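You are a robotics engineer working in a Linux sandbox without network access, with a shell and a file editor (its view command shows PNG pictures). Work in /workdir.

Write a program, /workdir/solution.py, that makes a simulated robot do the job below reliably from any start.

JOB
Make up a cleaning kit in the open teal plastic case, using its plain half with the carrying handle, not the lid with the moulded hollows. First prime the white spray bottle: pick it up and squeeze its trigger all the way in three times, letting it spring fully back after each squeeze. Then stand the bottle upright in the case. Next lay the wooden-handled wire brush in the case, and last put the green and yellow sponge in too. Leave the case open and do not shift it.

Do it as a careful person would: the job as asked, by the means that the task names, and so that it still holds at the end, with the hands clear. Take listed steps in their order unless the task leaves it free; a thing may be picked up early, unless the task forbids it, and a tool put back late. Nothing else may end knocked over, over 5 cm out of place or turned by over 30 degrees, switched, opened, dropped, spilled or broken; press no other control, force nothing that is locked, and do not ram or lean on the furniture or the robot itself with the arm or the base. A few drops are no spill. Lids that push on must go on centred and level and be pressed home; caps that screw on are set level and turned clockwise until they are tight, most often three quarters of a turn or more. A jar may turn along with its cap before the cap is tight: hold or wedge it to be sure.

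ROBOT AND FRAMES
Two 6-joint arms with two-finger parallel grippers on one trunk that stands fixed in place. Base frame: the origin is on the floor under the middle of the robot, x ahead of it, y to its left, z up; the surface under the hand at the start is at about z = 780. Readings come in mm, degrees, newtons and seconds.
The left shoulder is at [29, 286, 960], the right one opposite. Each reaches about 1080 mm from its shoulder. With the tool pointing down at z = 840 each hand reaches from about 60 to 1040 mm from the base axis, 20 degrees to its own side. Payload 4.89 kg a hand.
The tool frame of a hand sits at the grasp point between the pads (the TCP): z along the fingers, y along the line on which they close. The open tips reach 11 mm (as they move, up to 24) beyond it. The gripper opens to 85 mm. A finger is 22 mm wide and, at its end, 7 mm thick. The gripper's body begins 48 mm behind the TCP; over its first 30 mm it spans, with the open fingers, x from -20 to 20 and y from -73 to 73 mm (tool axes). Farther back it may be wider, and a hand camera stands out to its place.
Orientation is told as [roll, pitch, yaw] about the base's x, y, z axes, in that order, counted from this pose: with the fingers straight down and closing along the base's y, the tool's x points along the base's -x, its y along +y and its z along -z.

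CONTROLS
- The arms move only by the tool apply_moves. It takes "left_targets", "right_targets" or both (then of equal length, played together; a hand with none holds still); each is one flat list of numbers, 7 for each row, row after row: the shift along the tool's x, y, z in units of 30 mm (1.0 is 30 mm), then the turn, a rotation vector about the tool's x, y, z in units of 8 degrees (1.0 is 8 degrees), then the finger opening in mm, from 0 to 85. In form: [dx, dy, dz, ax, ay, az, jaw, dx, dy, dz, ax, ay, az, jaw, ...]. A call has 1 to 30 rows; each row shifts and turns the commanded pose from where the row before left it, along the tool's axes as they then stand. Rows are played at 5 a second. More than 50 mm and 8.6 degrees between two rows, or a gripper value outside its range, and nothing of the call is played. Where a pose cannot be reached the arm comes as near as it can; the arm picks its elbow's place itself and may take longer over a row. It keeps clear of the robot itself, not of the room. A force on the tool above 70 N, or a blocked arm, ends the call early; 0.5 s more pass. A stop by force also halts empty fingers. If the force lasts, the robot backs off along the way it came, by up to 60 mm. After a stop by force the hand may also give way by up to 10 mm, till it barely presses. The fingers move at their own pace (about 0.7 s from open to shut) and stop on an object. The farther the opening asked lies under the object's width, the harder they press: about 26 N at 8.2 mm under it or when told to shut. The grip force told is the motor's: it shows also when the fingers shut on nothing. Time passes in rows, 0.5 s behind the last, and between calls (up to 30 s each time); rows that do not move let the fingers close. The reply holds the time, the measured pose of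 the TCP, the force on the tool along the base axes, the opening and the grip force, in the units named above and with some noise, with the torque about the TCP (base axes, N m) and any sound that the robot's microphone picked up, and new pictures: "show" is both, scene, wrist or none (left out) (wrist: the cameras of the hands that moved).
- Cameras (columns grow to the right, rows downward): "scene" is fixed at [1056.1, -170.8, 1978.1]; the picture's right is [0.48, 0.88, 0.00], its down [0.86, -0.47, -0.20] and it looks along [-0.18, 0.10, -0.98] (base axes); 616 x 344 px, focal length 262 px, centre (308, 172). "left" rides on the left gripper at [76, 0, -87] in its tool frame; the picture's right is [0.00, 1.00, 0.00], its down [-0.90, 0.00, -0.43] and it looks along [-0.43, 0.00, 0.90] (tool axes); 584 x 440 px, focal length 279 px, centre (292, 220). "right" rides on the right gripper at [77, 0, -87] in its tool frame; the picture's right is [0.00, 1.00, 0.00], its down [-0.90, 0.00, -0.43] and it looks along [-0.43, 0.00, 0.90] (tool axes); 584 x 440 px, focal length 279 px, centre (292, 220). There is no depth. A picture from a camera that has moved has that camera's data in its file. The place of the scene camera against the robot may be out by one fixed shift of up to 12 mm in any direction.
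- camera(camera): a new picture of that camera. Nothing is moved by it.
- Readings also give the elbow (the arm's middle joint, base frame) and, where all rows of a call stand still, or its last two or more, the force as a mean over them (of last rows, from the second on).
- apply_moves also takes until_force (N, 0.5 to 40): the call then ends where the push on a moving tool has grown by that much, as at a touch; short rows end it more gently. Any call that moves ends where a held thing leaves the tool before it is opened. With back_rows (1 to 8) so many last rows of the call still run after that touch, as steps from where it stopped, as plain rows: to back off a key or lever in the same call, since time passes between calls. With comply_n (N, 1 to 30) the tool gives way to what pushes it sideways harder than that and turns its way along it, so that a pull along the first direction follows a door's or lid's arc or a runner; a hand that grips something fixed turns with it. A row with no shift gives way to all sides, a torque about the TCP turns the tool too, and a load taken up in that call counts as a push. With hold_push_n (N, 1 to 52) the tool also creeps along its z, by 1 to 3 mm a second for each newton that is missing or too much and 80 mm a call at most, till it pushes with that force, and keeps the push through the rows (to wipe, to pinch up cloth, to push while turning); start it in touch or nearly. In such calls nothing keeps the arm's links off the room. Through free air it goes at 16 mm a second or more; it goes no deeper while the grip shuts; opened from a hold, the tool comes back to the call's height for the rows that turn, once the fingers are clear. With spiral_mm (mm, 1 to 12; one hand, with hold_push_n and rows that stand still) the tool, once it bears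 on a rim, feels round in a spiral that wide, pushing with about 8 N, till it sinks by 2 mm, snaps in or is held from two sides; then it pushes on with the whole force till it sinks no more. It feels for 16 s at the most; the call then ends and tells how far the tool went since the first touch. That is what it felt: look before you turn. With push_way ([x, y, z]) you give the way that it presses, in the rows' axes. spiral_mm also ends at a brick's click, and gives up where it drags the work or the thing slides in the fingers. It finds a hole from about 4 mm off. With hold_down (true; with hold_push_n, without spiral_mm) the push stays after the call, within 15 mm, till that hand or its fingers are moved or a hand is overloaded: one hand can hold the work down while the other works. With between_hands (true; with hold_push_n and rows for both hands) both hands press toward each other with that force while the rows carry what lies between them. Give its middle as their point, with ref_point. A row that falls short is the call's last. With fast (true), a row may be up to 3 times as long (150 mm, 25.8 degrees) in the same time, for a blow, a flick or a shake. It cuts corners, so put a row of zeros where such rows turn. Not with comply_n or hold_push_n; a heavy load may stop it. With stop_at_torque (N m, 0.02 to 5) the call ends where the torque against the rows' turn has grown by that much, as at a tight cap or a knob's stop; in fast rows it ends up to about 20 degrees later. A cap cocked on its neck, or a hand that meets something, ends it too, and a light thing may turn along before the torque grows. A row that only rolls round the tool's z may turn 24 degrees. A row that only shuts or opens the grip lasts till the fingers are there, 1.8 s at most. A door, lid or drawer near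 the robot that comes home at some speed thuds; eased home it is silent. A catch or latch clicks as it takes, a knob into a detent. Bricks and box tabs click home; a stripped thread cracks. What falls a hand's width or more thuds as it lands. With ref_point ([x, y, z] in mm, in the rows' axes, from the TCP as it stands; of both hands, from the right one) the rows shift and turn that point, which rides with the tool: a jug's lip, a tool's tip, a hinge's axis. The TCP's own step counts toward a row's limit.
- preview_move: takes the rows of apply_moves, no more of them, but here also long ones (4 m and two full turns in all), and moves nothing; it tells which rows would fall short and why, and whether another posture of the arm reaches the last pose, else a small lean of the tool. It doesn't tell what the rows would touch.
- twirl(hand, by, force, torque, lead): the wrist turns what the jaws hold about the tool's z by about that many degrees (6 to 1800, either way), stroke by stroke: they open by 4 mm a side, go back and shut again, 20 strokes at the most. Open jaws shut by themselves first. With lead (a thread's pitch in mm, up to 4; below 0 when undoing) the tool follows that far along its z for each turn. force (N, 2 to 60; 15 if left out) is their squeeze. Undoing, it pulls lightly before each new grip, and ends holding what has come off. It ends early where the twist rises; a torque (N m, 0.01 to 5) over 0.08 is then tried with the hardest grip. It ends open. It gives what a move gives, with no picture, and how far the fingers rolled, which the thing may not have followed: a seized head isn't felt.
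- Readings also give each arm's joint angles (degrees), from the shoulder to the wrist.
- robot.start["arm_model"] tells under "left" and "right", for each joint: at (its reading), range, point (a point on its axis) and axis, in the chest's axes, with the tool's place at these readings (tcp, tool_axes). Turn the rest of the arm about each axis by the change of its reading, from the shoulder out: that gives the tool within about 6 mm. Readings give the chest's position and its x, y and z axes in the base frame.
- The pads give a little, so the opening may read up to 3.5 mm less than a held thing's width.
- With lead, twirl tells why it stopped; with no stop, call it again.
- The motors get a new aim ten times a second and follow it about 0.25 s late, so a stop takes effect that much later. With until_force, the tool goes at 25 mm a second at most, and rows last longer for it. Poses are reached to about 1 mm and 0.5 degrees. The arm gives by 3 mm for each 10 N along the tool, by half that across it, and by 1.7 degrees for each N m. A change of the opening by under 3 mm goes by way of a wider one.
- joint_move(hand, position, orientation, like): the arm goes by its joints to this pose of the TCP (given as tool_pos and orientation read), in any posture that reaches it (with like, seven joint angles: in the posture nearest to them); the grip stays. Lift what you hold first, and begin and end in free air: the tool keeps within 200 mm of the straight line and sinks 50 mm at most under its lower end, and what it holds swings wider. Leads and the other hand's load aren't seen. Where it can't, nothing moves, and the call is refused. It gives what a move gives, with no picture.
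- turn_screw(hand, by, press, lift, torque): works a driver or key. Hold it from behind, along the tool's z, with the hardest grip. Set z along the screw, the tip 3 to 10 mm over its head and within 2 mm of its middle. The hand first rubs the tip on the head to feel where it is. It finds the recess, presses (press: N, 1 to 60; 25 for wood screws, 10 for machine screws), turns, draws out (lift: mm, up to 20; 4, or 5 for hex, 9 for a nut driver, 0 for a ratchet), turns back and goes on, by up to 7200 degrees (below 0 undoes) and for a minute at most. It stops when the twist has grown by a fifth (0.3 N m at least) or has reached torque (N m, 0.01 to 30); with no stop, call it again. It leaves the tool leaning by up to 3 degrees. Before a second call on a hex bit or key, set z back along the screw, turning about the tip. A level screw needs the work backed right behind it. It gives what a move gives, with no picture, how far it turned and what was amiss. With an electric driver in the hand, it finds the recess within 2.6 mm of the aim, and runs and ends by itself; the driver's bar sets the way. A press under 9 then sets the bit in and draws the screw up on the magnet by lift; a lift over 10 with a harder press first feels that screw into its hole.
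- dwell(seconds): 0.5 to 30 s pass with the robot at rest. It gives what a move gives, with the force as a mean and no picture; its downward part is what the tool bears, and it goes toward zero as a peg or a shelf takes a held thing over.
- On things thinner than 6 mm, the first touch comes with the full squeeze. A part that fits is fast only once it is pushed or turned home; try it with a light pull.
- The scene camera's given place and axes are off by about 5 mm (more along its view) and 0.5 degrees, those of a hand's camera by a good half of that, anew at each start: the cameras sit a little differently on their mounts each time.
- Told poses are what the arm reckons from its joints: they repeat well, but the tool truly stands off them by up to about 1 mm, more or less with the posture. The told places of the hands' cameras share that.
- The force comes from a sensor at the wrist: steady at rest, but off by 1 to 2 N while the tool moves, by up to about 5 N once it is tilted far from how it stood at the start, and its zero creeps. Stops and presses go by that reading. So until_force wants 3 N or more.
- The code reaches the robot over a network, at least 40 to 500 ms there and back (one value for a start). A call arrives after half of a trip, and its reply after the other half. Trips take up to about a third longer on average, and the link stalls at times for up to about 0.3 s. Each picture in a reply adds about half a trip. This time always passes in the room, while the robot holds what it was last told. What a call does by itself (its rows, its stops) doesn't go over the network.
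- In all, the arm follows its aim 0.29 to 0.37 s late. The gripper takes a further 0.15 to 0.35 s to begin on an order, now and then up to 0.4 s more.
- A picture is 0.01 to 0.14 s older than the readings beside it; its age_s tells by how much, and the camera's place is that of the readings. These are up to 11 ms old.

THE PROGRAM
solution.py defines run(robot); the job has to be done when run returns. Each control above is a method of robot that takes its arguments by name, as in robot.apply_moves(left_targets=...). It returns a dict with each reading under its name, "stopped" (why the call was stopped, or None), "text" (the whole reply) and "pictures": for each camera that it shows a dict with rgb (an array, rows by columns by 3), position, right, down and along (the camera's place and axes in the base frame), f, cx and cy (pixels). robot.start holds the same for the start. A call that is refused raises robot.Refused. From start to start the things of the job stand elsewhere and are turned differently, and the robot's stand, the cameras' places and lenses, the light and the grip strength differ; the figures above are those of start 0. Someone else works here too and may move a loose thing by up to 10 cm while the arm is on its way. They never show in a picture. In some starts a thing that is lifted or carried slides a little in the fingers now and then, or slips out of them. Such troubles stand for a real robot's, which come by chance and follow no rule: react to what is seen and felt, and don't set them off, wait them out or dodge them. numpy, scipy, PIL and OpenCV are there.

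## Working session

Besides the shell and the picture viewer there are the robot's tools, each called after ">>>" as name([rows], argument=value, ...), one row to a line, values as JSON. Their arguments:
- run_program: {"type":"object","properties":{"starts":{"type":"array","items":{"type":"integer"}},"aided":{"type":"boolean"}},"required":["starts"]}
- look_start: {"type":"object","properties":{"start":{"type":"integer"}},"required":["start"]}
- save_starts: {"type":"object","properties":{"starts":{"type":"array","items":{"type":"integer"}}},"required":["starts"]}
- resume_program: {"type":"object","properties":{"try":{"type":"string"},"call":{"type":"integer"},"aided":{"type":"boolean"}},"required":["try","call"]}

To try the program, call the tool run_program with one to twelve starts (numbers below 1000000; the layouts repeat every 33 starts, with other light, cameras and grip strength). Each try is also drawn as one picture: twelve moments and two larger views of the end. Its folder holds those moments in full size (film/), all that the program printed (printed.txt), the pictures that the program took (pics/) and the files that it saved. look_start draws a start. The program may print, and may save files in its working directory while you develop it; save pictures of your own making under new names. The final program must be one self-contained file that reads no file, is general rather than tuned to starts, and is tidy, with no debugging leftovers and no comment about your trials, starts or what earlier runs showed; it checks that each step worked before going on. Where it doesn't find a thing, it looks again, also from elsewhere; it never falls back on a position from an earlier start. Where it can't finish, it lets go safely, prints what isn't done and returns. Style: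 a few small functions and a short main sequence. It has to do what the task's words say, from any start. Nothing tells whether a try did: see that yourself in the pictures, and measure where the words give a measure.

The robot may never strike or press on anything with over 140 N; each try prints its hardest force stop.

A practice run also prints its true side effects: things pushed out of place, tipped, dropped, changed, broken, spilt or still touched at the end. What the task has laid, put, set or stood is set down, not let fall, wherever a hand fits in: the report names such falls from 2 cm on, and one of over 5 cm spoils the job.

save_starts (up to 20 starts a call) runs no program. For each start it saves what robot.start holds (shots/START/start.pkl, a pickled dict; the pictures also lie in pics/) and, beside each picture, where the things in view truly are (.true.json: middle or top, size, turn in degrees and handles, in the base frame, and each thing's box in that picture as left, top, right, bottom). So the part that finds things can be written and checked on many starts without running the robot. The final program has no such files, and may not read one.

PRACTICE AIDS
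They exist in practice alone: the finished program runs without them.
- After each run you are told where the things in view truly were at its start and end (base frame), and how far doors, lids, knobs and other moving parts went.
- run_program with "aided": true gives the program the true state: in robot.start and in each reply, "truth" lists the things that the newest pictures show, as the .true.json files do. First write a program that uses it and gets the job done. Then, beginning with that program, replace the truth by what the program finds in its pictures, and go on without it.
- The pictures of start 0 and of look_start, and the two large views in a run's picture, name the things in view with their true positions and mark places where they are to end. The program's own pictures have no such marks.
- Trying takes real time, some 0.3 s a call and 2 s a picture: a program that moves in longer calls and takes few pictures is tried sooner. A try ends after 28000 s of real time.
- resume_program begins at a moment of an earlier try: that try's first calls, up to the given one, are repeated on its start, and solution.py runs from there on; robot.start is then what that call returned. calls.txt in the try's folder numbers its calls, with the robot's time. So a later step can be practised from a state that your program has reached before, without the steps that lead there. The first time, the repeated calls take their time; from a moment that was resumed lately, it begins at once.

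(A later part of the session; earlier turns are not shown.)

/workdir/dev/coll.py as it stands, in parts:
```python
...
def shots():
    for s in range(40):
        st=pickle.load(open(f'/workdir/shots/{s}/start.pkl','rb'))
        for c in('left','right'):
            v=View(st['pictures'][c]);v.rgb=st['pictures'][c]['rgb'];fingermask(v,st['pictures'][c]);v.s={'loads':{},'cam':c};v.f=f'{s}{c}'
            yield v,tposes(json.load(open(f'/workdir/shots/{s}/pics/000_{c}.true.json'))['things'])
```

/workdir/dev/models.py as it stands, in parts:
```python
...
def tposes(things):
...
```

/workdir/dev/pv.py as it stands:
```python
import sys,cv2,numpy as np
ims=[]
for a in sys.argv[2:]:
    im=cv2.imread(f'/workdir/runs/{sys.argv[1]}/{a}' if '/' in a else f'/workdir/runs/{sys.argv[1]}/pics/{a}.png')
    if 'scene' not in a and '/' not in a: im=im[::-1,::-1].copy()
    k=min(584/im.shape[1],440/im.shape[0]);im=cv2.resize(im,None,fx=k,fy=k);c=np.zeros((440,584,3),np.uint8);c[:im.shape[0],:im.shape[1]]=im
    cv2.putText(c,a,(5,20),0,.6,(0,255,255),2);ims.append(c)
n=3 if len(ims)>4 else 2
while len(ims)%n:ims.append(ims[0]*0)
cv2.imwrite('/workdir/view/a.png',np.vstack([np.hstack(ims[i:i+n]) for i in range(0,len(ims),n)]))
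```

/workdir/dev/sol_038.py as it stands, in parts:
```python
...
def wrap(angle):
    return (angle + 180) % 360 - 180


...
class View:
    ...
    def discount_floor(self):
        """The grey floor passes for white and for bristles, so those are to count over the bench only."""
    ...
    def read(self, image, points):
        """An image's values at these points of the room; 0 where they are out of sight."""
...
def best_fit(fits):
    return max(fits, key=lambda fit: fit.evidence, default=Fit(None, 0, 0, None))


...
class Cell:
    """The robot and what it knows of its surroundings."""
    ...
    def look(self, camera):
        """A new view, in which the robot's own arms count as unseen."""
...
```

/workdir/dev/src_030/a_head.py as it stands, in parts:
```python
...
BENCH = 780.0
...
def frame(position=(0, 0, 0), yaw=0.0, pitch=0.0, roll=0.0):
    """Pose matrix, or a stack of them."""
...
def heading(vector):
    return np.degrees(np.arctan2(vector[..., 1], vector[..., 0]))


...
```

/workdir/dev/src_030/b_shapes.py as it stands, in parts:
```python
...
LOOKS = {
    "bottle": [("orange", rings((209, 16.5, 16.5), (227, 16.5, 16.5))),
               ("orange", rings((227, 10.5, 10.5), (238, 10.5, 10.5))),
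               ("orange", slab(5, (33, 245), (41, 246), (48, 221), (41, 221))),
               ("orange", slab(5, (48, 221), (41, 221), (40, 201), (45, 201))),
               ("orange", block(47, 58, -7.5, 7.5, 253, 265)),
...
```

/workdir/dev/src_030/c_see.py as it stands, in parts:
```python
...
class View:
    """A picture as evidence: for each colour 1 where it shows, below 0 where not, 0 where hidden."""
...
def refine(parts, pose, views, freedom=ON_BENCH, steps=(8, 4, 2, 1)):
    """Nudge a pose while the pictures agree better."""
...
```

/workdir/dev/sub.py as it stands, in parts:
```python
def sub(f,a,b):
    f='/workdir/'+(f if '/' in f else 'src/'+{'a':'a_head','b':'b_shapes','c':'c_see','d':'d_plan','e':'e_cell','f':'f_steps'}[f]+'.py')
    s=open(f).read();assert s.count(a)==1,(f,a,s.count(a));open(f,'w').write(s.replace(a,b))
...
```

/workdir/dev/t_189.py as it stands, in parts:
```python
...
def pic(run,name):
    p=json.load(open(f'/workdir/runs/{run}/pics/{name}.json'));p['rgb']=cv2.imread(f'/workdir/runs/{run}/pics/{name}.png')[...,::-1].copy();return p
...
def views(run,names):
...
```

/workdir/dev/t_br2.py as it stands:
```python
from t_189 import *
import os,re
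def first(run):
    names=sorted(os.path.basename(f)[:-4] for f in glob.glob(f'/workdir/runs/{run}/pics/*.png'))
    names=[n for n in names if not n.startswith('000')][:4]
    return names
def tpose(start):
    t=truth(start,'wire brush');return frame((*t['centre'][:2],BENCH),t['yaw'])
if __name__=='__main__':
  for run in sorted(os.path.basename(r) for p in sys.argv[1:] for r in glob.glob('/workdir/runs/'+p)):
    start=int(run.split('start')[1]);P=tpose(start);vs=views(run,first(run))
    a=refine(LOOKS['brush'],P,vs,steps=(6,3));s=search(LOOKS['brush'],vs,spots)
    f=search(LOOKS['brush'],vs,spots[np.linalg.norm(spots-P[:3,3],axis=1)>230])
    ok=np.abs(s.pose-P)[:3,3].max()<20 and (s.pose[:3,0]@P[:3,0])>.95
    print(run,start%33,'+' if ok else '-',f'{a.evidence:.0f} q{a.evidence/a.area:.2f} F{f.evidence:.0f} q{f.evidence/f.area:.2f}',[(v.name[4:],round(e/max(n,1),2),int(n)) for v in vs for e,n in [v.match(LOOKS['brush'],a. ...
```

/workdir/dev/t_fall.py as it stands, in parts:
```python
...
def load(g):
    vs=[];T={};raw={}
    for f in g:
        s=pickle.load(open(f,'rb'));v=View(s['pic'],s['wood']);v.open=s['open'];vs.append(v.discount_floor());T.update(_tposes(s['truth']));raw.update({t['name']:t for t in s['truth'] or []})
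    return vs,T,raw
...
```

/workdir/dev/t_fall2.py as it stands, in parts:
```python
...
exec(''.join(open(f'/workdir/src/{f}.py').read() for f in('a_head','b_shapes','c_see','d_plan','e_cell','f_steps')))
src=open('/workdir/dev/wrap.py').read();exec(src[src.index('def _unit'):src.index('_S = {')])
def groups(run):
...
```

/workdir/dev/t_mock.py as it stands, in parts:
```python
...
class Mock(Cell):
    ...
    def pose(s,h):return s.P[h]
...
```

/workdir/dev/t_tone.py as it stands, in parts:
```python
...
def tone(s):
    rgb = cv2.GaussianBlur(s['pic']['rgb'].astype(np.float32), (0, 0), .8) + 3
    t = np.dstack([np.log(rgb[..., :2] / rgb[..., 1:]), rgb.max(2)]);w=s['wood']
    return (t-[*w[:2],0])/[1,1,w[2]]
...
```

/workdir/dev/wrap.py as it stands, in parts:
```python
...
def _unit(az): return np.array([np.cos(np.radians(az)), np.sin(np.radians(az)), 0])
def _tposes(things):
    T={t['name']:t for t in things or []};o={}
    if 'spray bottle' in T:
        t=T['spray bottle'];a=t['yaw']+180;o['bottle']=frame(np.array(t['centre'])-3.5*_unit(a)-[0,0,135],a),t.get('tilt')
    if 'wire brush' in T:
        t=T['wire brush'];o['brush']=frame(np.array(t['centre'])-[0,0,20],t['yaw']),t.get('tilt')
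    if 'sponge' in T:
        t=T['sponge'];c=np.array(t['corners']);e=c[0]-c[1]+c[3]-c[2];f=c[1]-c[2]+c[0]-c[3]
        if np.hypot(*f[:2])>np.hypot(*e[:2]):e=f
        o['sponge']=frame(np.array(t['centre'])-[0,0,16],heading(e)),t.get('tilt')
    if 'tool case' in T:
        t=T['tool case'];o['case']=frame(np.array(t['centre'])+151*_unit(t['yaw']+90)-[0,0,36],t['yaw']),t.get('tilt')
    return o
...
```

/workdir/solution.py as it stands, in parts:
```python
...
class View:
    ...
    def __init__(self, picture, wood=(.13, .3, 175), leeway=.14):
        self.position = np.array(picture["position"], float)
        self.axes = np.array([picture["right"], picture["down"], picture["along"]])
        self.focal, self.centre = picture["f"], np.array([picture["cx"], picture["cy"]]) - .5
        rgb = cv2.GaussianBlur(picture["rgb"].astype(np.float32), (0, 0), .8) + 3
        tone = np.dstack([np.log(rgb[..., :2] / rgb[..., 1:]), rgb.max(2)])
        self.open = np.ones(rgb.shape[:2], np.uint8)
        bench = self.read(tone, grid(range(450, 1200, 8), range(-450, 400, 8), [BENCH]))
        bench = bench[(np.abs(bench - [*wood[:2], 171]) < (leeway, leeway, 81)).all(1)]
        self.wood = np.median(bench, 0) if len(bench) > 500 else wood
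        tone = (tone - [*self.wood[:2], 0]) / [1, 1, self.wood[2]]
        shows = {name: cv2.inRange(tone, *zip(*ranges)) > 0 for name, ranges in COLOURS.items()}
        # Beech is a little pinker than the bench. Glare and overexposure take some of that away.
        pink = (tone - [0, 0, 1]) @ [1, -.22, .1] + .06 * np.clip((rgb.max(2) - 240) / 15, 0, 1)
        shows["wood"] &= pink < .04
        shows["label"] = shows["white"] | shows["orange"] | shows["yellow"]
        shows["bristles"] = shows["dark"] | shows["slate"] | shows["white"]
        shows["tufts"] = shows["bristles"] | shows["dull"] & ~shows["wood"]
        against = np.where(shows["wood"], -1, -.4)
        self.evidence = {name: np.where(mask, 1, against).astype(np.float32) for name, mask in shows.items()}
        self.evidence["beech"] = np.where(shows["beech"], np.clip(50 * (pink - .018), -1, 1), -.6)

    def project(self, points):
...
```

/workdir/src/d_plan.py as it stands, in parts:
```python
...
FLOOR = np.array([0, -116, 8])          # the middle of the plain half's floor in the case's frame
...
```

```bash
cd /workdir/dev; (python3 t_br4.py src,B '030_*' '021_*' > /tmp/a.txt 2>&1 &  python3 t_br4.py src,B '031_*' '038_*' > /tmp/b.txt 2>&1; wait); cat /tmp/a.txt /tmp/b.txt
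```

```text
021_start145 src+  4872 q0.86 F 4916 q0.86 | B+  4872 q0.86 F 4916 q0.86
021_start146 src+  4101 q0.80 F  303 q0.41 | B+  4101 q0.80 F  303 q0.41
021_start147 src+  3980 q0.86 F   33 q0.01 | B+  3980 q0.86 F   33 q0.01
021_start148 src+  3142 q0.90 F    7 q0.00 | B+  3142 q0.90 F    7 q0.00
021_start149 src+  4710 q0.91 F  -57 q-0.02 | B+  4710 q0.91 F  -57 q-0.02
021_start150 src+  3283 q0.81 F -181 q-0.13 | B+  3283 q0.81 F -181 q-0.13
021_start151 src+  3931 q0.80 F -627 q-0.37 | B+  3946 q0.80 F -627 q-0.37
021_start152 src+  3366 q0.76 F  254 q0.18 | B+  3366 q0.76 F  254 q0.18
021_start153 src+  1757 q0.66 F   30 q0.03 | B+  1757 q0.66 F   30 q0.03
021_start154 src+  2838 q0.67 F -669 q-0.16 | B+  2844 q0.67 F -669 q-0.16
021_start155 src+  4916 q0.75 F  -86 q-0.05 | B+  4916 q0.75 F  -86 q-0.05
021_start156 src+  3025 q0.87 F  161 q0.12 | B+  3025 q0.87 F  161 q0.12
030_start157 src+  2334 q0.73 F -180 q-0.12 | B+  2335 q0.73 F -180 q-0.12
030_start158 src+  5373 q0.87 F -201 q-0.26 | B+  5374 q0.87 F -201 q-0.26
030_start159 src+  7439 q0.90 F -383 q-0.22 | B+  7439 q0.90 F -383 q-0.22
030_start160 src+  2839 q0.84 F   86 q0.04 | B+  2839 q0.84 F   86 q0.04
030_start161 src+  3132 q0.79 F  137 q0.06 | B+  3132 q0.79 F  137 q0.06
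030_start162 src+  3349 q0.57 F  491 q0.14 | B+  3590 q0.61 F  491 q0.14
030_start163 src+  3869 q0.83 F   96 q0.05 | B+  3874 q0.83 F   96 q0.05
030_start164 src+  2038 q0.69 F -170 q-0.27 | B+  2038 q0.69 F -170 q-0.27
030_start165 src+  3843 q0.85 F  188 q0.05 | B+  3843 q0.85 F  188 q0.05
030_start166 src+  2211 q0.76 F  197 q0.07 | B+  2211 q0.76 F  197 q0.07
030_start167 src+  3061 q0.95 F  153 q0.46 | B+  3061 q0.95 F  153 q0.46
030_start168 src+  2794 q0.39 F  131 q0.38 | B+  2850 q0.40 F  131 q0.38
031_start169 src+  3049 q0.78 F  258 q0.09 | B+  3049 q0.78 F  258 q0.09
031_start170 src+  5689 q0.83 F 1199 q0.33 | B+  5689 q0.83 F 1199 q0.33
031_start171 src+  3114 q0.81 F  294 q0.21 | B+  3114 q0.81 F  294 q0.21
031_start172 src+  4045 q0.79 F -641 q-0.20 | B+  4045 q0.79 F -641 q-0.20
031_start173 src+  5485 q0.88 F -282 q-0.70 | B+  5485 q0.88 F -282 q-0.70
031_start174 src+  1977 q0.69 F -397 q-0.13 | B+  1986 q0.69 F -397 q-0.13
031_start175 src+  4596 q0.93 F 1433 q0.61 | B+  4596 q0.93 F 1433 q0.61
031_start176 src+  3642 q0.82 F -353 q-0.21 | B+  3651 q0.82 F -353 q-0.21
031_start177 src+  3247 q0.87 F   24 q0.01 | B+  3247 q0.87 F   24 q0.01
031_start178 src+  3989 q0.71 F  764 q0.23 | B+  3989 q0.71 F  764 q0.23
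031_start179 src+  4623 q0.85 F -280 q-0.10 | B+  4623 q0.85 F -280 q-0.10
031_start180 src+  4901 q0.91 F -285 q-0.40 | B+  4901 q0.91 F -285 q-0.40
038_start188 src+  3816 q0.64 F -182 q-0.14 | B+  3816 q0.64 F -182 q-0.14
038_start189 src-   278 q0.08 F  251 q0.05 | B+  1870 q0.53 F 1214 q0.22
038_start190 src+  2586 q0.76 F 1031 q0.25 | B+  2586 q0.76 F 1031 q0.25
038_start191 src+  4878 q0.77 F  272 q0.23 | B+  4882 q0.77 F  272 q0.23
038_start192 src+  7559 q0.90 F -162 q-0.06 | B+  7559 q0.90 F -162 q-0.06
038_start193 src+  3327 q0.91 F  -24 q-0.02 | B+  3327 q0.91 F  -24 q-0.02
038_start194 src+  2832 q0.68 F  323 q0.11 | B+  2832 q0.68 F  323 q0.11
038_start195 src+  5136 q0.90 F  993 q0.74 | B+  5136 q0.90 F  993 q0.74
038_start196 src+  3315 q0.77 F   46 q0.05 | B+  3316 q0.77 F   46 q0.05
038_start197 src+  2030 q0.78 F   48 q0.07 | B+  2038 q0.79 F   48 q0.07
038_start198 src+  3672 q0.92 F   39 q0.06 | B+  3672 q0.92 F   39 q0.06
038_start199 src+  1889 q0.68 F  475 q0.18 | B+  1939 q0.70 F  497 q0.19
```

```bash
cd /workdir; python3 dev/pv.py 038_start189 116_left 126_right 138_right 141_right 143_right 158_right 164_right 175_right 183_right; sed -n 140,200p runs/038_start189/calls.txt | tr '\n' ';'
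```

```text
140 456.7 s apply_moves;141 465.7 s apply_moves;142 467.2 s apply_moves;143 472.6 s apply_moves;144 475.3 s apply_moves;145 477.6 s apply_moves;146 478.0 s camera;147 481.1 s apply_moves;148 482.8 s apply_moves;149 483.2 s camera;150 487.8 s apply_moves;151 495.6 s apply_moves;152 498.0 s apply_moves;153 498.4 s camera;154 500.2 s apply_moves;155 505.4 s apply_moves;156 507.5 s apply_moves;157 509.4 s apply_moves;158 518.1 s apply_moves;159 520.8 s apply_moves;160 522.3 s apply_moves;161 527.6 s apply_moves;162 529.5 s apply_moves;163 531.8 s apply_moves;164 532.2 s camera;165 539.2 s apply_moves;166 541.1 s apply_moves;167 541.5 s camera;168 543.8 s apply_moves;169 549.1 s apply_moves;170 549.6 s camera;171 551.4 s apply_moves;172 556.6 s apply_moves;173 558.7 s apply_moves;174 560.6 s apply_moves;175 568.0 s apply_moves;176 570.2 s apply_moves;177 571.7 s apply_moves;178 577.0 s apply_moves;179 578.8 s apply_moves;180 581.1 s apply_moves;181 581.5 s camera;182 585.4 s apply_moves;183 587.1 s apply_moves;184 587.5 s camera;185 593.0 s apply_moves;
```

View /workdir/view/a.png

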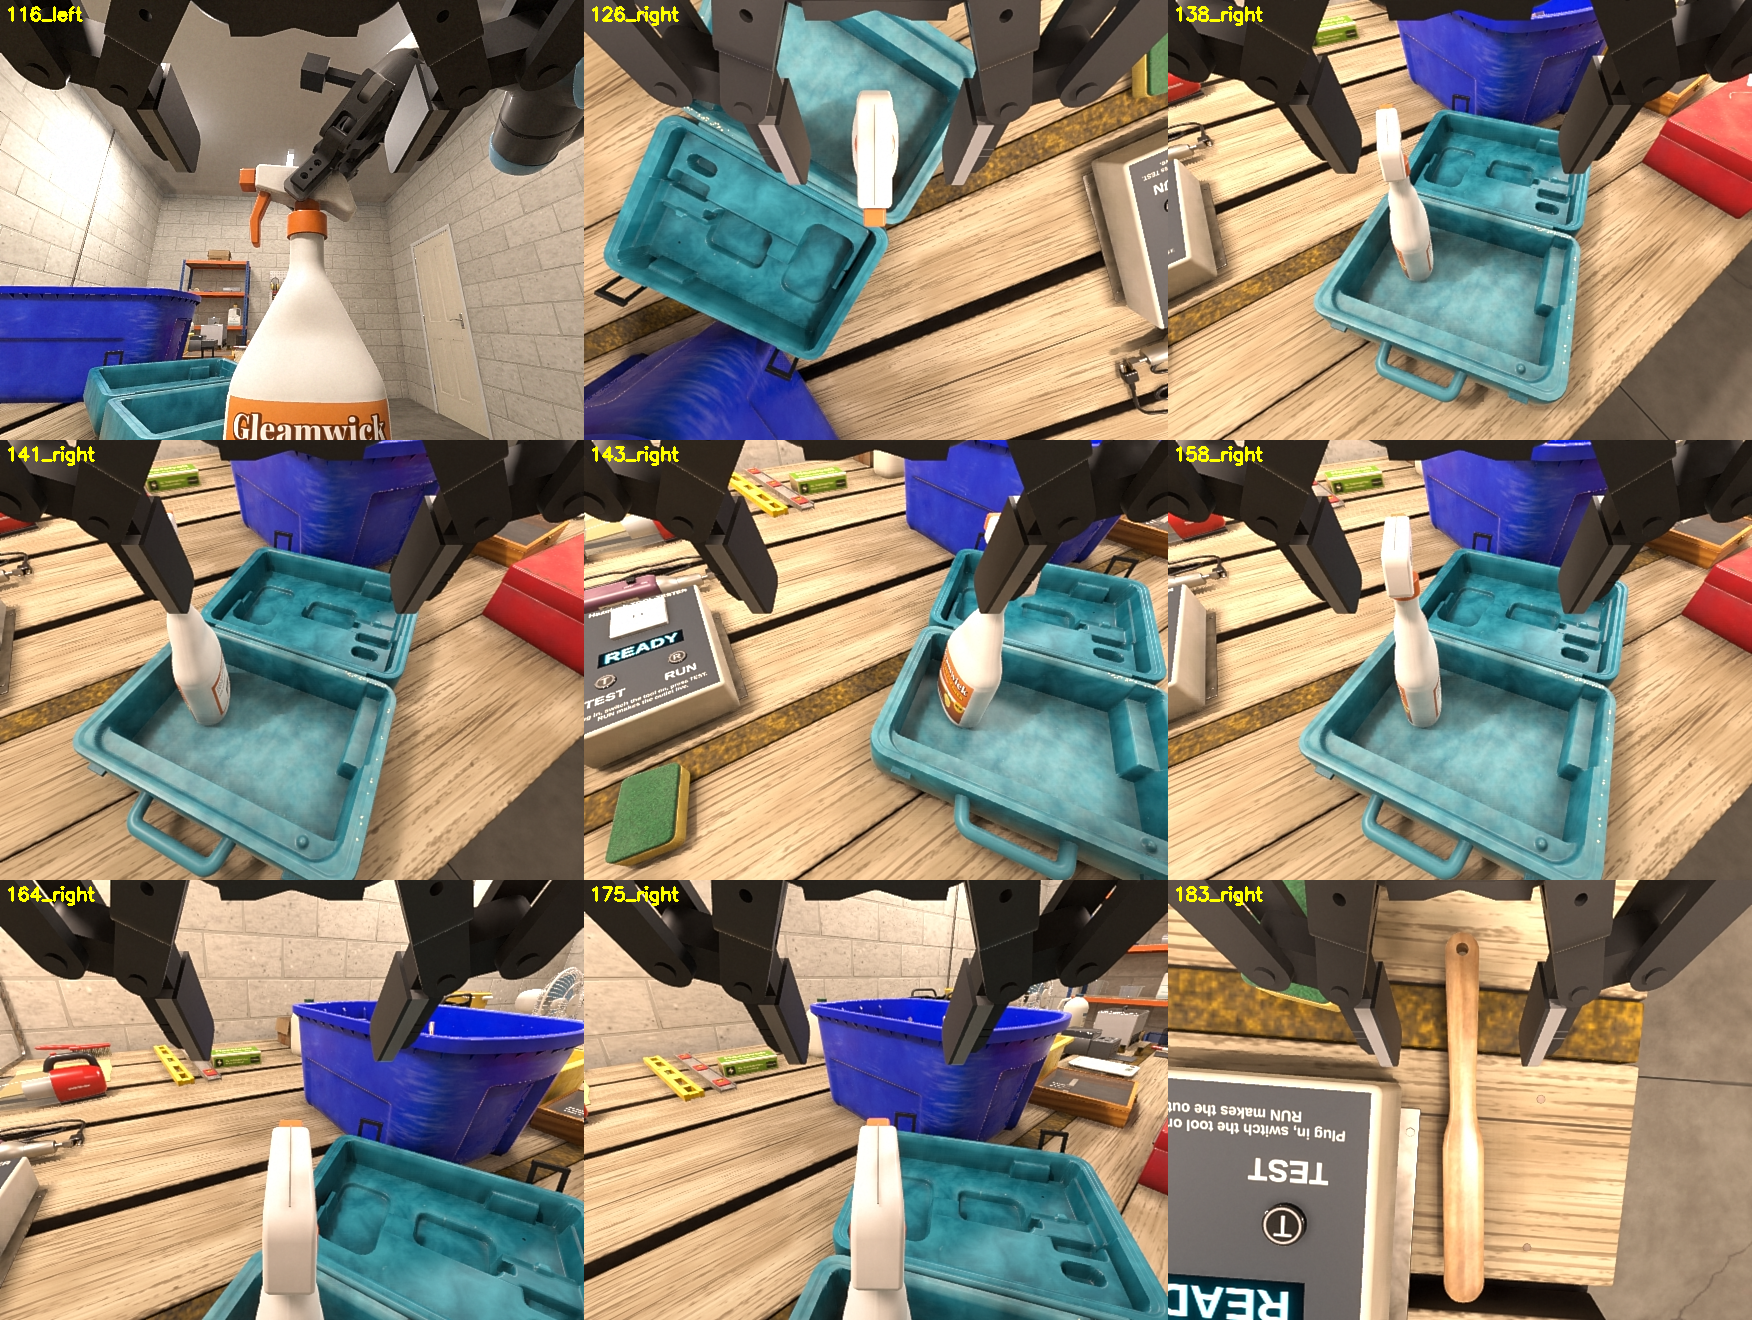

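```bash
cd /workdir/dev; cat > t_w.py <<'E'
from t_189 import *
v=views('038_start189',['005_right','008_right','072_right','126_right'])[-1]
print(v.wood)
rgb=cv2.GaussianBlur(v.pic['rgb'],(0,0),.8)
print(rgb[235:350:12,292].tolist())
P=frame((1027,-180,BENCH+8),0)
best=max((refine(LOOKS['bottle'],frame((1027,-180,BENCH+FLOOR[2]),y),[v]) for y in range(0,360,30)),key=lambda f:f.evidence)
print(best.pose[:3,3],heading(best.pose[:3,0]),best.evidence,best.area)
v=View(v.pic,v.wood,.06)
cv2.imwrite('/workdir/view/a.png',np.hstack([v.pic['rgb'][...,::-1],np.dstack([np.uint8(127+127*v.evidence['white']),0*v.open,np.uint8(127+127*v.evidence['orange'])])]))
E
python3 t_w.py
```

```text
[2.0445032e-01 2.8900918e-01 2.3206262e+02]
[[246, 245, 238], [245, 243, 231], [245, 243, 233], [245, 243, 232], [245, 243, 232], [243, 240, 229], [239, 232, 215], [242, 239, 223], [247, 245, 231], [253, 231, 203]]
[1023.6479371  -182.00850321  788.        ] 19.169591658652077 -678.2001647949219 5891.0Traceback (most recent call last):
  File "/workdir/dev/t_w.py", line 10, in <module>
    cv2.imwrite('/workdir/view/a.png',np.hstack([v.pic['rgb'][...,::-1],np.dstack([np.uint8(127+127*v.evidence['white']),0*v.open,np.uint8(127+127*v.evidence['orange'])])]))
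                                                 ^^^^^
AttributeError: 'View' object has no attribute 'pic'
```

View /workdir/view/a.png

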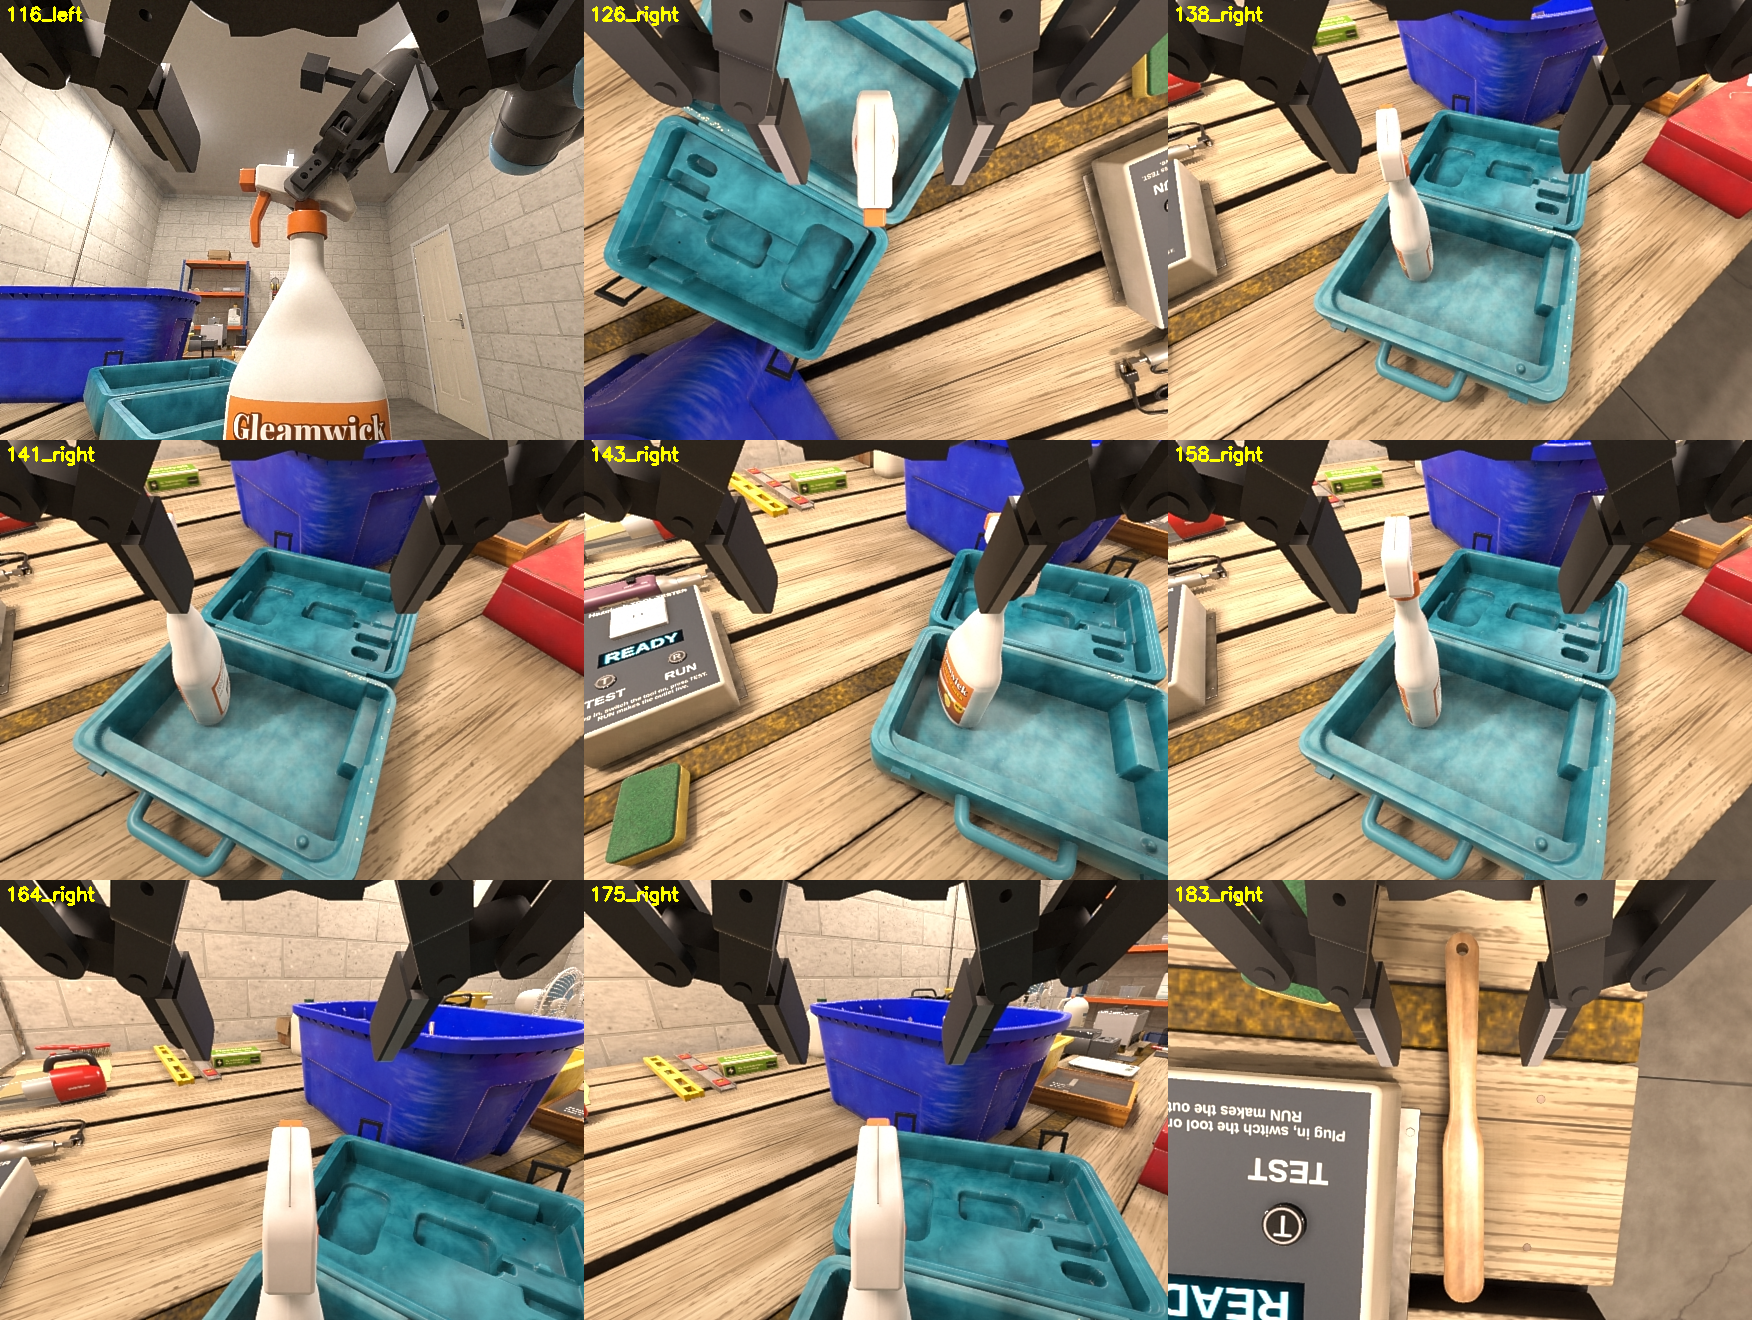

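```bash
cd /workdir; cp -r src dev/src_038; cd dev; cat sub.py; python3 - <<'E'
from sub import *
sub('c_see','''        shows["label"] = shows''','''        shows["white"] |= rgb.min(2) > 220      # so bright that the picture's colour cast is lost
        shows["label"] = shows''')
sub('c_see','''        self.evidence["beech"] = np.where(shows["beech"], np.clip(50 * (pink - .018), -1, 1), -.6)
''','''        beech = np.where(shows["beech"], np.clip(50 * (pink - .018), -1, 1), -.6)
        # Where red is at its limit, beech can still be told by being yellower than the bench.
        clipped = (rgb[..., 0] > 249) & (np.abs(tone[..., 1] - .1) < .2)
        self.evidence["beech"] = np.where(clipped, np.maximum(beech, np.clip(25 * tone[..., 1], 0, 1)), beech)
''')
E
cd ..; cat build.sh; cat src/{a_head,b_shapes,c_see,d_plan,e_cell,f_steps}.py > dev/cand.py; diff dev/cand.py solution.py
```

```text
def sub(f,a,b):
    f='/workdir/'+(f if '/' in f else 'src/'+{'a':'a_head','b':'b_shapes','c':'c_see','d':'d_plan','e':'e_cell','f':'f_steps'}[f]+'.py')
    s=open(f).read();assert s.count(a)==1,(f,a,s.count(a));open(f,'w').write(s.replace(a,b))
def between(f,a,b,new):
    f='/workdir/'+(f if '/' in f else 'src/'+{'a':'a_head','b':'b_shapes','c':'c_see','d':'d_plan','e':'e_cell','f':'f_steps'}[f]+'.py')
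    s=open(f).read();i=s.index(a);j=s.index(b,i) if b else len(s);open(f,'w').write(s[:i]+new+s[j:])
#!/bin/sh
cd /workdir; cat src/a_head.py src/b_shapes.py src/c_see.py src/d_plan.py src/e_cell.py src/f_steps.py > solution.py
[ "$1" = dev ] && cat dev/wrap.py >> solution.py
python3 -c "import solution" && wc -l solution.pyTraceback (most recent call last):
  File "<stdin>", line 2, in <module>
  File "/workdir/dev/sub.py", line 2, in sub
    f='/workdir/'+(f if '/' in f else 'src/'+{'a':'a_head','b':'b_shapes','c':'c_see','d':'d_plan','e':'e_cell','f':'f_steps'}[f]+'.py')
                                             ~~~~~~~~~~~~~~~~~~~~~~~~~~~~~~~~~~~~~~~~~~~~~~~~~~~~~~~~~~~~~~~~~~~~~~~~~~~~~~~~~^^^
KeyError: 'c_see'
```

>>> save_starts(starts=[500,501,502,503,504,505,506,507,508,509,510,511,512,513,514,515,516,517,518,519])

```text
shots/500: start.pkl, pics/000_scene.true.json, pics/000_right.true.json, pics/000_left.true.json
shots/501: start.pkl, pics/000_scene.true.json, pics/000_right.true.json, pics/000_left.true.json
shots/502: start.pkl, pics/000_scene.true.json, pics/000_right.true.json, pics/000_left.true.json
shots/503: start.pkl, pics/000_scene.true.json, pics/000_right.true.json, pics/000_left.true.json
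shots/504: start.pkl, pics/000_scene.true.json, pics/000_right.true.json, pics/000_left.true.json
shots/505: start.pkl, pics/000_scene.true.json, pics/000_right.true.json, pics/000_left.true.json
shots/506: start.pkl, pics/000_scene.true.json, pics/000_right.true.json, pics/000_left.true.json
shots/507: start.pkl, pics/000_scene.true.json, pics/000_right.true.json, pics/000_left.true.json
shots/508: start.pkl, pics/000_scene.true.json, pics/000_right.true.json, pics/000_left.true.json
shots/509: start.pkl, pics/000_scene.true.json, pics/000_right.true.json, pics/000_left.true.json
shots/510: start.pkl, pics/000_scene.true.json, pics/000_right.true.json, pics/000_left.true.json
shots/511: start.pkl, pics/000_scene.true.json, pics/000_right.true.json, pics/000_left.true.json
shots/512: start.pkl, pics/000_scene.true.json, pics/000_right.true.json, pics/000_left.true.json
shots/513: start.pkl, pics/000_scene.true.json, pics/000_right.true.json, pics/000_left.true.json
shots/514: start.pkl, pics/000_scene.true.json, pics/000_right.true.json, pics/000_left.true.json
shots/515: start.pkl, pics/000_scene.true.json, pics/000_right.true.json, pics/000_left.true.json
shots/516: start.pkl, pics/000_scene.true.json, pics/000_right.true.json, pics/000_left.true.json
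shots/517: start.pkl, pics/000_scene.true.json, pics/000_right.true.json, pics/000_left.true.json
shots/518: start.pkl, pics/000_scene.true.json, pics/000_right.true.json, pics/000_left.true.json
shots/519: start.pkl, pics/000_scene.true.json, pics/000_right.true.json, pics/000_left.true.json
```

>>> save_starts(starts=[520,521,522,523,524,525,526,527,528,529,530,531,532,533,534,535,536,537,538,539])

```text
shots/520: start.pkl, pics/000_scene.true.json, pics/000_right.true.json, pics/000_left.true.json
shots/521: start.pkl, pics/000_scene.true.json, pics/000_right.true.json, pics/000_left.true.json
shots/522: start.pkl, pics/000_scene.true.json, pics/000_right.true.json, pics/000_left.true.json
shots/523: start.pkl, pics/000_scene.true.json, pics/000_right.true.json, pics/000_left.true.json
shots/524: start.pkl, pics/000_scene.true.json, pics/000_right.true.json, pics/000_left.true.json
shots/525: start.pkl, pics/000_scene.true.json, pics/000_right.true.json, pics/000_left.true.json
shots/526: start.pkl, pics/000_scene.true.json, pics/000_right.true.json, pics/000_left.true.json
shots/527: start.pkl, pics/000_scene.true.json, pics/000_right.true.json, pics/000_left.true.json
shots/528: start.pkl, pics/000_scene.true.json, pics/000_right.true.json, pics/000_left.true.json
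shots/529: start.pkl, pics/000_scene.true.json, pics/000_right.true.json, pics/000_left.true.json
shots/530: start.pkl, pics/000_scene.true.json, pics/000_right.true.json, pics/000_left.true.json
shots/531: start.pkl, pics/000_scene.true.json, pics/000_right.true.json, pics/000_left.true.json
shots/532: start.pkl, pics/000_scene.true.json, pics/000_right.true.json, pics/000_left.true.json
shots/533: start.pkl, pics/000_scene.true.json, pics/000_right.true.json, pics/000_left.true.json
shots/534: start.pkl, pics/000_scene.true.json, pics/000_right.true.json, pics/000_left.true.json
shots/535: start.pkl, pics/000_scene.true.json, pics/000_right.true.json, pics/000_left.true.json
shots/536: start.pkl, pics/000_scene.true.json, pics/000_right.true.json, pics/000_left.true.json
shots/537: start.pkl, pics/000_scene.true.json, pics/000_right.true.json, pics/000_left.true.json
shots/538: start.pkl, pics/000_scene.true.json, pics/000_right.true.json, pics/000_left.true.json
shots/539: start.pkl, pics/000_scene.true.json, pics/000_right.true.json, pics/000_left.true.json
```

>>> save_starts(starts=[552,585,618,651,684,717,750,783,816,849,564,597,630,663,696,558,591,624,657,690])

```text
shots/552: start.pkl, pics/000_scene.true.json, pics/000_right.true.json, pics/000_left.true.json
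shots/585: start.pkl, pics/000_scene.true.json, pics/000_right.true.json, pics/000_left.true.json
shots/618: start.pkl, pics/000_scene.true.json, pics/000_right.true.json, pics/000_left.true.json
shots/651: start.pkl, pics/000_scene.true.json, pics/000_right.true.json, pics/000_left.true.json
shots/684: start.pkl, pics/000_scene.true.json, pics/000_right.true.json, pics/000_left.true.json
shots/717: start.pkl, pics/000_scene.true.json, pics/000_right.true.json, pics/000_left.true.json
shots/750: start.pkl, pics/000_scene.true.json, pics/000_right.true.json, pics/000_left.true.json
shots/783: start.pkl, pics/000_scene.true.json, pics/000_right.true.json, pics/000_left.true.json
shots/816: start.pkl, pics/000_scene.true.json, pics/000_right.true.json, pics/000_left.true.json
shots/849: start.pkl, pics/000_scene.true.json, pics/000_right.true.json, pics/000_left.true.json
shots/564: start.pkl, pics/000_scene.true.json, pics/000_right.true.json, pics/000_left.true.json
shots/597: start.pkl, pics/000_scene.true.json, pics/000_right.true.json, pics/000_left.true.json
shots/630: start.pkl, pics/000_scene.true.json, pics/000_right.true.json, pics/000_left.true.json
shots/663: start.pkl, pics/000_scene.true.json, pics/000_right.true.json, pics/000_left.true.json
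shots/696: start.pkl, pics/000_scene.true.json, pics/000_right.true.json, pics/000_left.true.json
shots/558: start.pkl, pics/000_scene.true.json, pics/000_right.true.json, pics/000_left.true.json
shots/591: start.pkl, pics/000_scene.true.json, pics/000_right.true.json, pics/000_left.true.json
shots/624: start.pkl, pics/000_scene.true.json, pics/000_right.true.json, pics/000_left.true.json
shots/657: start.pkl, pics/000_scene.true.json, pics/000_right.true.json, pics/000_left.true.json
shots/690: start.pkl, pics/000_scene.true.json, pics/000_right.true.json, pics/000_left.true.json
```

```bash
cd /workdir/dev; python3 - <<'E'
from sub import *
sub('c','''        shows["label"] = shows''','''        shows["white"] |= rgb.min(2) > 220      # so bright that the picture's colour cast is lost
        shows["label"] = shows''')
sub('c','''        self.evidence["beech"] = np.where(shows["beech"], np.clip(50 * (pink - .018), -1, 1), -.6)
''','''        beech = np.where(shows["beech"], np.clip(50 * (pink - .018), -1, 1), -.6)
        # Where red is at its limit, beech can still be told by being yellower than the bench.
        clipped = (rgb[..., 0] > 249) & (np.abs(tone[..., 1] - .1) < .2)
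        self.evidence["beech"] = np.where(clipped, np.maximum(beech, np.clip(25 * tone[..., 1], 0, 1)), beech)
''')
E
cd ..; cat src/{a_head,b_shapes,c_see,d_plan,e_cell,f_steps}.py > dev/cand.py; diff dev/cand.py solution.py; cat shots/552/pics/000_scene.true.json | python3 -c "
import json,sys
d=json.load(sys.stdin); d=d if isinstance(d,list) else d['things']
for t in d: print(t)"; grep -n "def truth_pose\|def tp\|def load" -A14 dev/t_fall.py dev/t_mock.py dev/wrap.py | head -70
```

```text
166d165
<         shows["white"] |= rgb.min(2) > 220      # so bright that the picture's colour cast is lost
172,175c171
<         beech = np.where(shows["beech"], np.clip(50 * (pink - .018), -1, 1), -.6)
<         # Where red is at its limit, beech can still be told by being yellower than the bench.
<         clipped = (rgb[..., 0] > 249) & (np.abs(tone[..., 1] - .1) < .2)
<         self.evidence["beech"] = np.where(clipped, np.maximum(beech, np.clip(25 * tone[..., 1], 0, 1)), beech)
---
>         self.evidence["beech"] = np.where(shows["beech"], np.clip(50 * (pink - .018), -1, 1), -.6)
{'name': 'spray bottle', 'centre': [708.0, 39.0, 915.0], 'size': [111.0, 58.0, 270.0], 'yaw': 110.0, 'tilt': 0, 'foot_top_z': [780.0, 1050.0], 'box': [311, 123, 354, 183]}
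{'name': 'spray bottle trigger', 'centre': [721.0, 5.0, 1005.0], 'handles': [[723.0, -2.0, 1000.0]], 'moves': 'turns', 'axis': [0.94, 0.35, 0.0], 'pivot': [719.0, 8.0, 1028.0], 'now': -0.0, 'shut_open': [0.0, 20.0]}
{'name': 'teal tool case', 'top': [986.0, -264.0, 788.0], 'size': [310.0, 190.0], 'yaw': -103.0}
{'name': 'wire brush', 'centre': [770.0, 355.0, 800.0], 'size': [266.0, 30.0, 40.0], 'yaw': 50.0, 'tilt': 0, 'foot_top_z': [780.0, 820.0], 'handles': [[721.0, 297.0, 813.0]], 'box': [398, 204, 439, 308]}
{'name': 'sponge', 'centre': [764.0, 170.0, 796.0], 'corners': [[783.0, 220.0, 809.0], [710.0, 169.0, 783.0], [744.0, 120.0, 797.0], [818.0, 171.0, 809.0]], 'top_z': 812.0, 'box': [346, 194, 372, 232]}
{'name': 'tool case', 'centre': [951.0, -258.0, 816.0], 'size': [356.0, 293.0, 72.0], 'yaw': -100.0, 'tilt': 0, 'foot_top_z': [780.0, 852.0], 'box': [106, 109, 259, 258]}
{'name': 'tester test key', 'centre': [884.0, 322.0, 852.0], 'handles': [[884.0, 322.0, 853.0]], 'moves': 'slides', 'axis': [0.0, 0.0, -1.0], 'now': -0.0, 'shut_open': [0.0, 2.0], 'box': [381, 277, 392, 289]}
{'name': 'steel surface plate', 'centre': [453.0, 71.0, 786.0], 'size': [180.0, 120.0, 12.0], 'yaw': -45.0, 'tilt': 0, 'foot_top_z': [780.0, 792.0], 'box': [355, 90, 423, 135]}
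dev/t_fall.py:7:def load(g):
dev/t_fall.py-8-    vs=[];T={};raw={}
dev/t_fall.py-9-    for f in g:
dev/t_fall.py-10-        s=pickle.load(open(f,'rb'));v=View(s['pic'],s['wood']);v.open=s['open'];vs.append(v.discount_floor());T.update(_tposes(s['truth']));raw.update({t['name']:t for t in s['truth'] or []})
dev/t_fall.py-11-    return vs,T,raw
dev/t_fall.py-12-if __name__=='__main__':
dev/t_fall.py-13-  for a in sys.argv[1:]:
dev/t_fall.py-14-    run,ks=a.split(':')
dev/t_fall.py-15-    for k in ks.split(','):
dev/t_fall.py-16-        g=groups(run)[int(k)];vs,T,raw=load(g);out=[]
dev/t_fall.py-17-        for n,tn,h in(('bottle','spray bottle',135),('brush','wire brush',20),('sponge','sponge',16)):
dev/t_fall.py-18-            if n not in T:continue
dev/t_fall.py-19-            c=types.SimpleNamespace(overview=vs,things={'case':T['case'][0],n:frame((*T[n][0][:2,3]+[60,-50],BENCH))})
dev/t_fall.py-20-            t=time.time();f=search_fallen(c,n,grid(np.arange(350,1250,10),np.arange(-700,700,10),[BENCH]))
dev/t_fall.py-21-            kind=[i for i,p in enumerate([LOOKS[n],*TOPPLED[n]]) if p is f.parts][0]
```

```bash
cd /workdir/dev; grep -n "def _tposes" -A22 wrap.py | head -40; cat > t_light.py <<'E'
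import sys,pickle,json,glob,numpy as np
sys.path[:0]=['/workdir','/workdir/dev']
import sol_038 as OLD, cand as NEW
src=open('/workdir/dev/wrap.py').read();i=src.index('def _tposes');j=src.index('\n\n',i)
ns=dict(vars(NEW));exec(src[i:j],ns);tposes=ns['_tposes']
class R: pass
for s in map(int,sys.argv[1:]):
    st=pickle.load(open(f'/workdir/shots/{s}/start.pkl','rb'));T={}
    for f in glob.glob(f'/workdir/shots/{s}/pics/*.true.json'):
        d=json.load(open(f));T.update(tposes(d if isinstance(d,list) else d['things']))
    out=[]
    for M in (OLD,NEW):
        r=R();r.start=st;r.camera=lambda camera:st
        c=M.Cell(r);vs=[c.look(k).discount_floor() for k in('left','right','scene')];o=[]
        for n in('bottle','brush','sponge','case'):
            if n not in T:o.append(f'{n[:3]}   --  ');continue
            f=M.best_fit([M.refine(M.LOOKS[n],P,vs,steps=(6,3)) for P in T[n]])
            o.append(f'{n[:3]} {f.evidence/max(f.area,1):5.2f}/{f.area/1000:4.1f}')
        out.append(' '.join(o))
    print(s,s%33,' | '.join(out),' '.join('%.2f,%.2f,%d'%tuple(c.wood[k]) for k in('left','right','scene')),flush=True)
E
(python3 t_light.py $(seq 500 529) > /tmp/a.txt 2>&1 & python3 t_light.py $(seq 530 539) 552 585 618 651 684 717 750 783 816 849 564 597 630 663 696 558 591 624 657 690 > /tmp/b.txt 2>&1; wait); cat /tmp/a.txt /tmp/b.txt
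```

```text
9:def _tposes(things):
10-    T={t['name']:t for t in things or []};o={}
11-    if 'spray bottle' in T:
12-        t=T['spray bottle'];a=t['yaw']+180;o['bottle']=frame(np.array(t['centre'])-3.5*_unit(a)-[0,0,135],a),t.get('tilt')
13-    if 'wire brush' in T:
14-        t=T['wire brush'];o['brush']=frame(np.array(t['centre'])-[0,0,20],t['yaw']),t.get('tilt')
15-    if 'sponge' in T:
16-        t=T['sponge'];c=np.array(t['corners']);e=c[0]-c[1]+c[3]-c[2];f=c[1]-c[2]+c[0]-c[3]
17-        if np.hypot(*f[:2])>np.hypot(*e[:2]):e=f
18-        o['sponge']=frame(np.array(t['centre'])-[0,0,16],heading(e)),t.get('tilt')
19-    if 'tool case' in T:
20-        t=T['tool case'];o['case']=frame(np.array(t['centre'])+151*_unit(t['yaw']+90)-[0,0,36],t['yaw']),t.get('tilt')
21-    return o
22-_S = {'n': 0, 'truth': {}, 'calls': 0}
23-def _err(name, P):
24-    if name not in _S['truth']: return ''
25-    T, tilt = _S['truth'][name];c = frame([0,0,{'bottle':135,'brush':20,'sponge':16}.get(name,0)])
26-    E = np.linalg.inv(T @ c) @ P @ c; y = heading(E[:3, 0])
27-    if name == 'sponge': y = wrap(2*y)/2
28-    return f'ERR {E[:3,3].round(1)} yaw {y:.1f} pitch {-np.degrees(np.arcsin(P[2,0])):.1f} truetilt {tilt}'
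29-class _Robot:
30-    def __init__(s, r): s.r, s.start, s.Refused = r, r.start, r.Refused
31-    def camera(s, camera):
Traceback (most recent call last):
  File "/workdir/dev/t_light.py", line 4, in <module>
    src=open('/workdir/dev/wrap.py').read();i=src.index('def _tposes');j=src.index('\n\n',i)
                                                                         ~~~~~~~~~^^^^^^^^^^
ValueError: substring not found
Traceback (most recent call last):
  File "/workdir/dev/t_light.py", line 4, in <module>
    src=open('/workdir/dev/wrap.py').read();i=src.index('def _tposes');j=src.index('\n\n',i)
                                                                         ~~~~~~~~~^^^^^^^^^^
ValueError: substring not found
```

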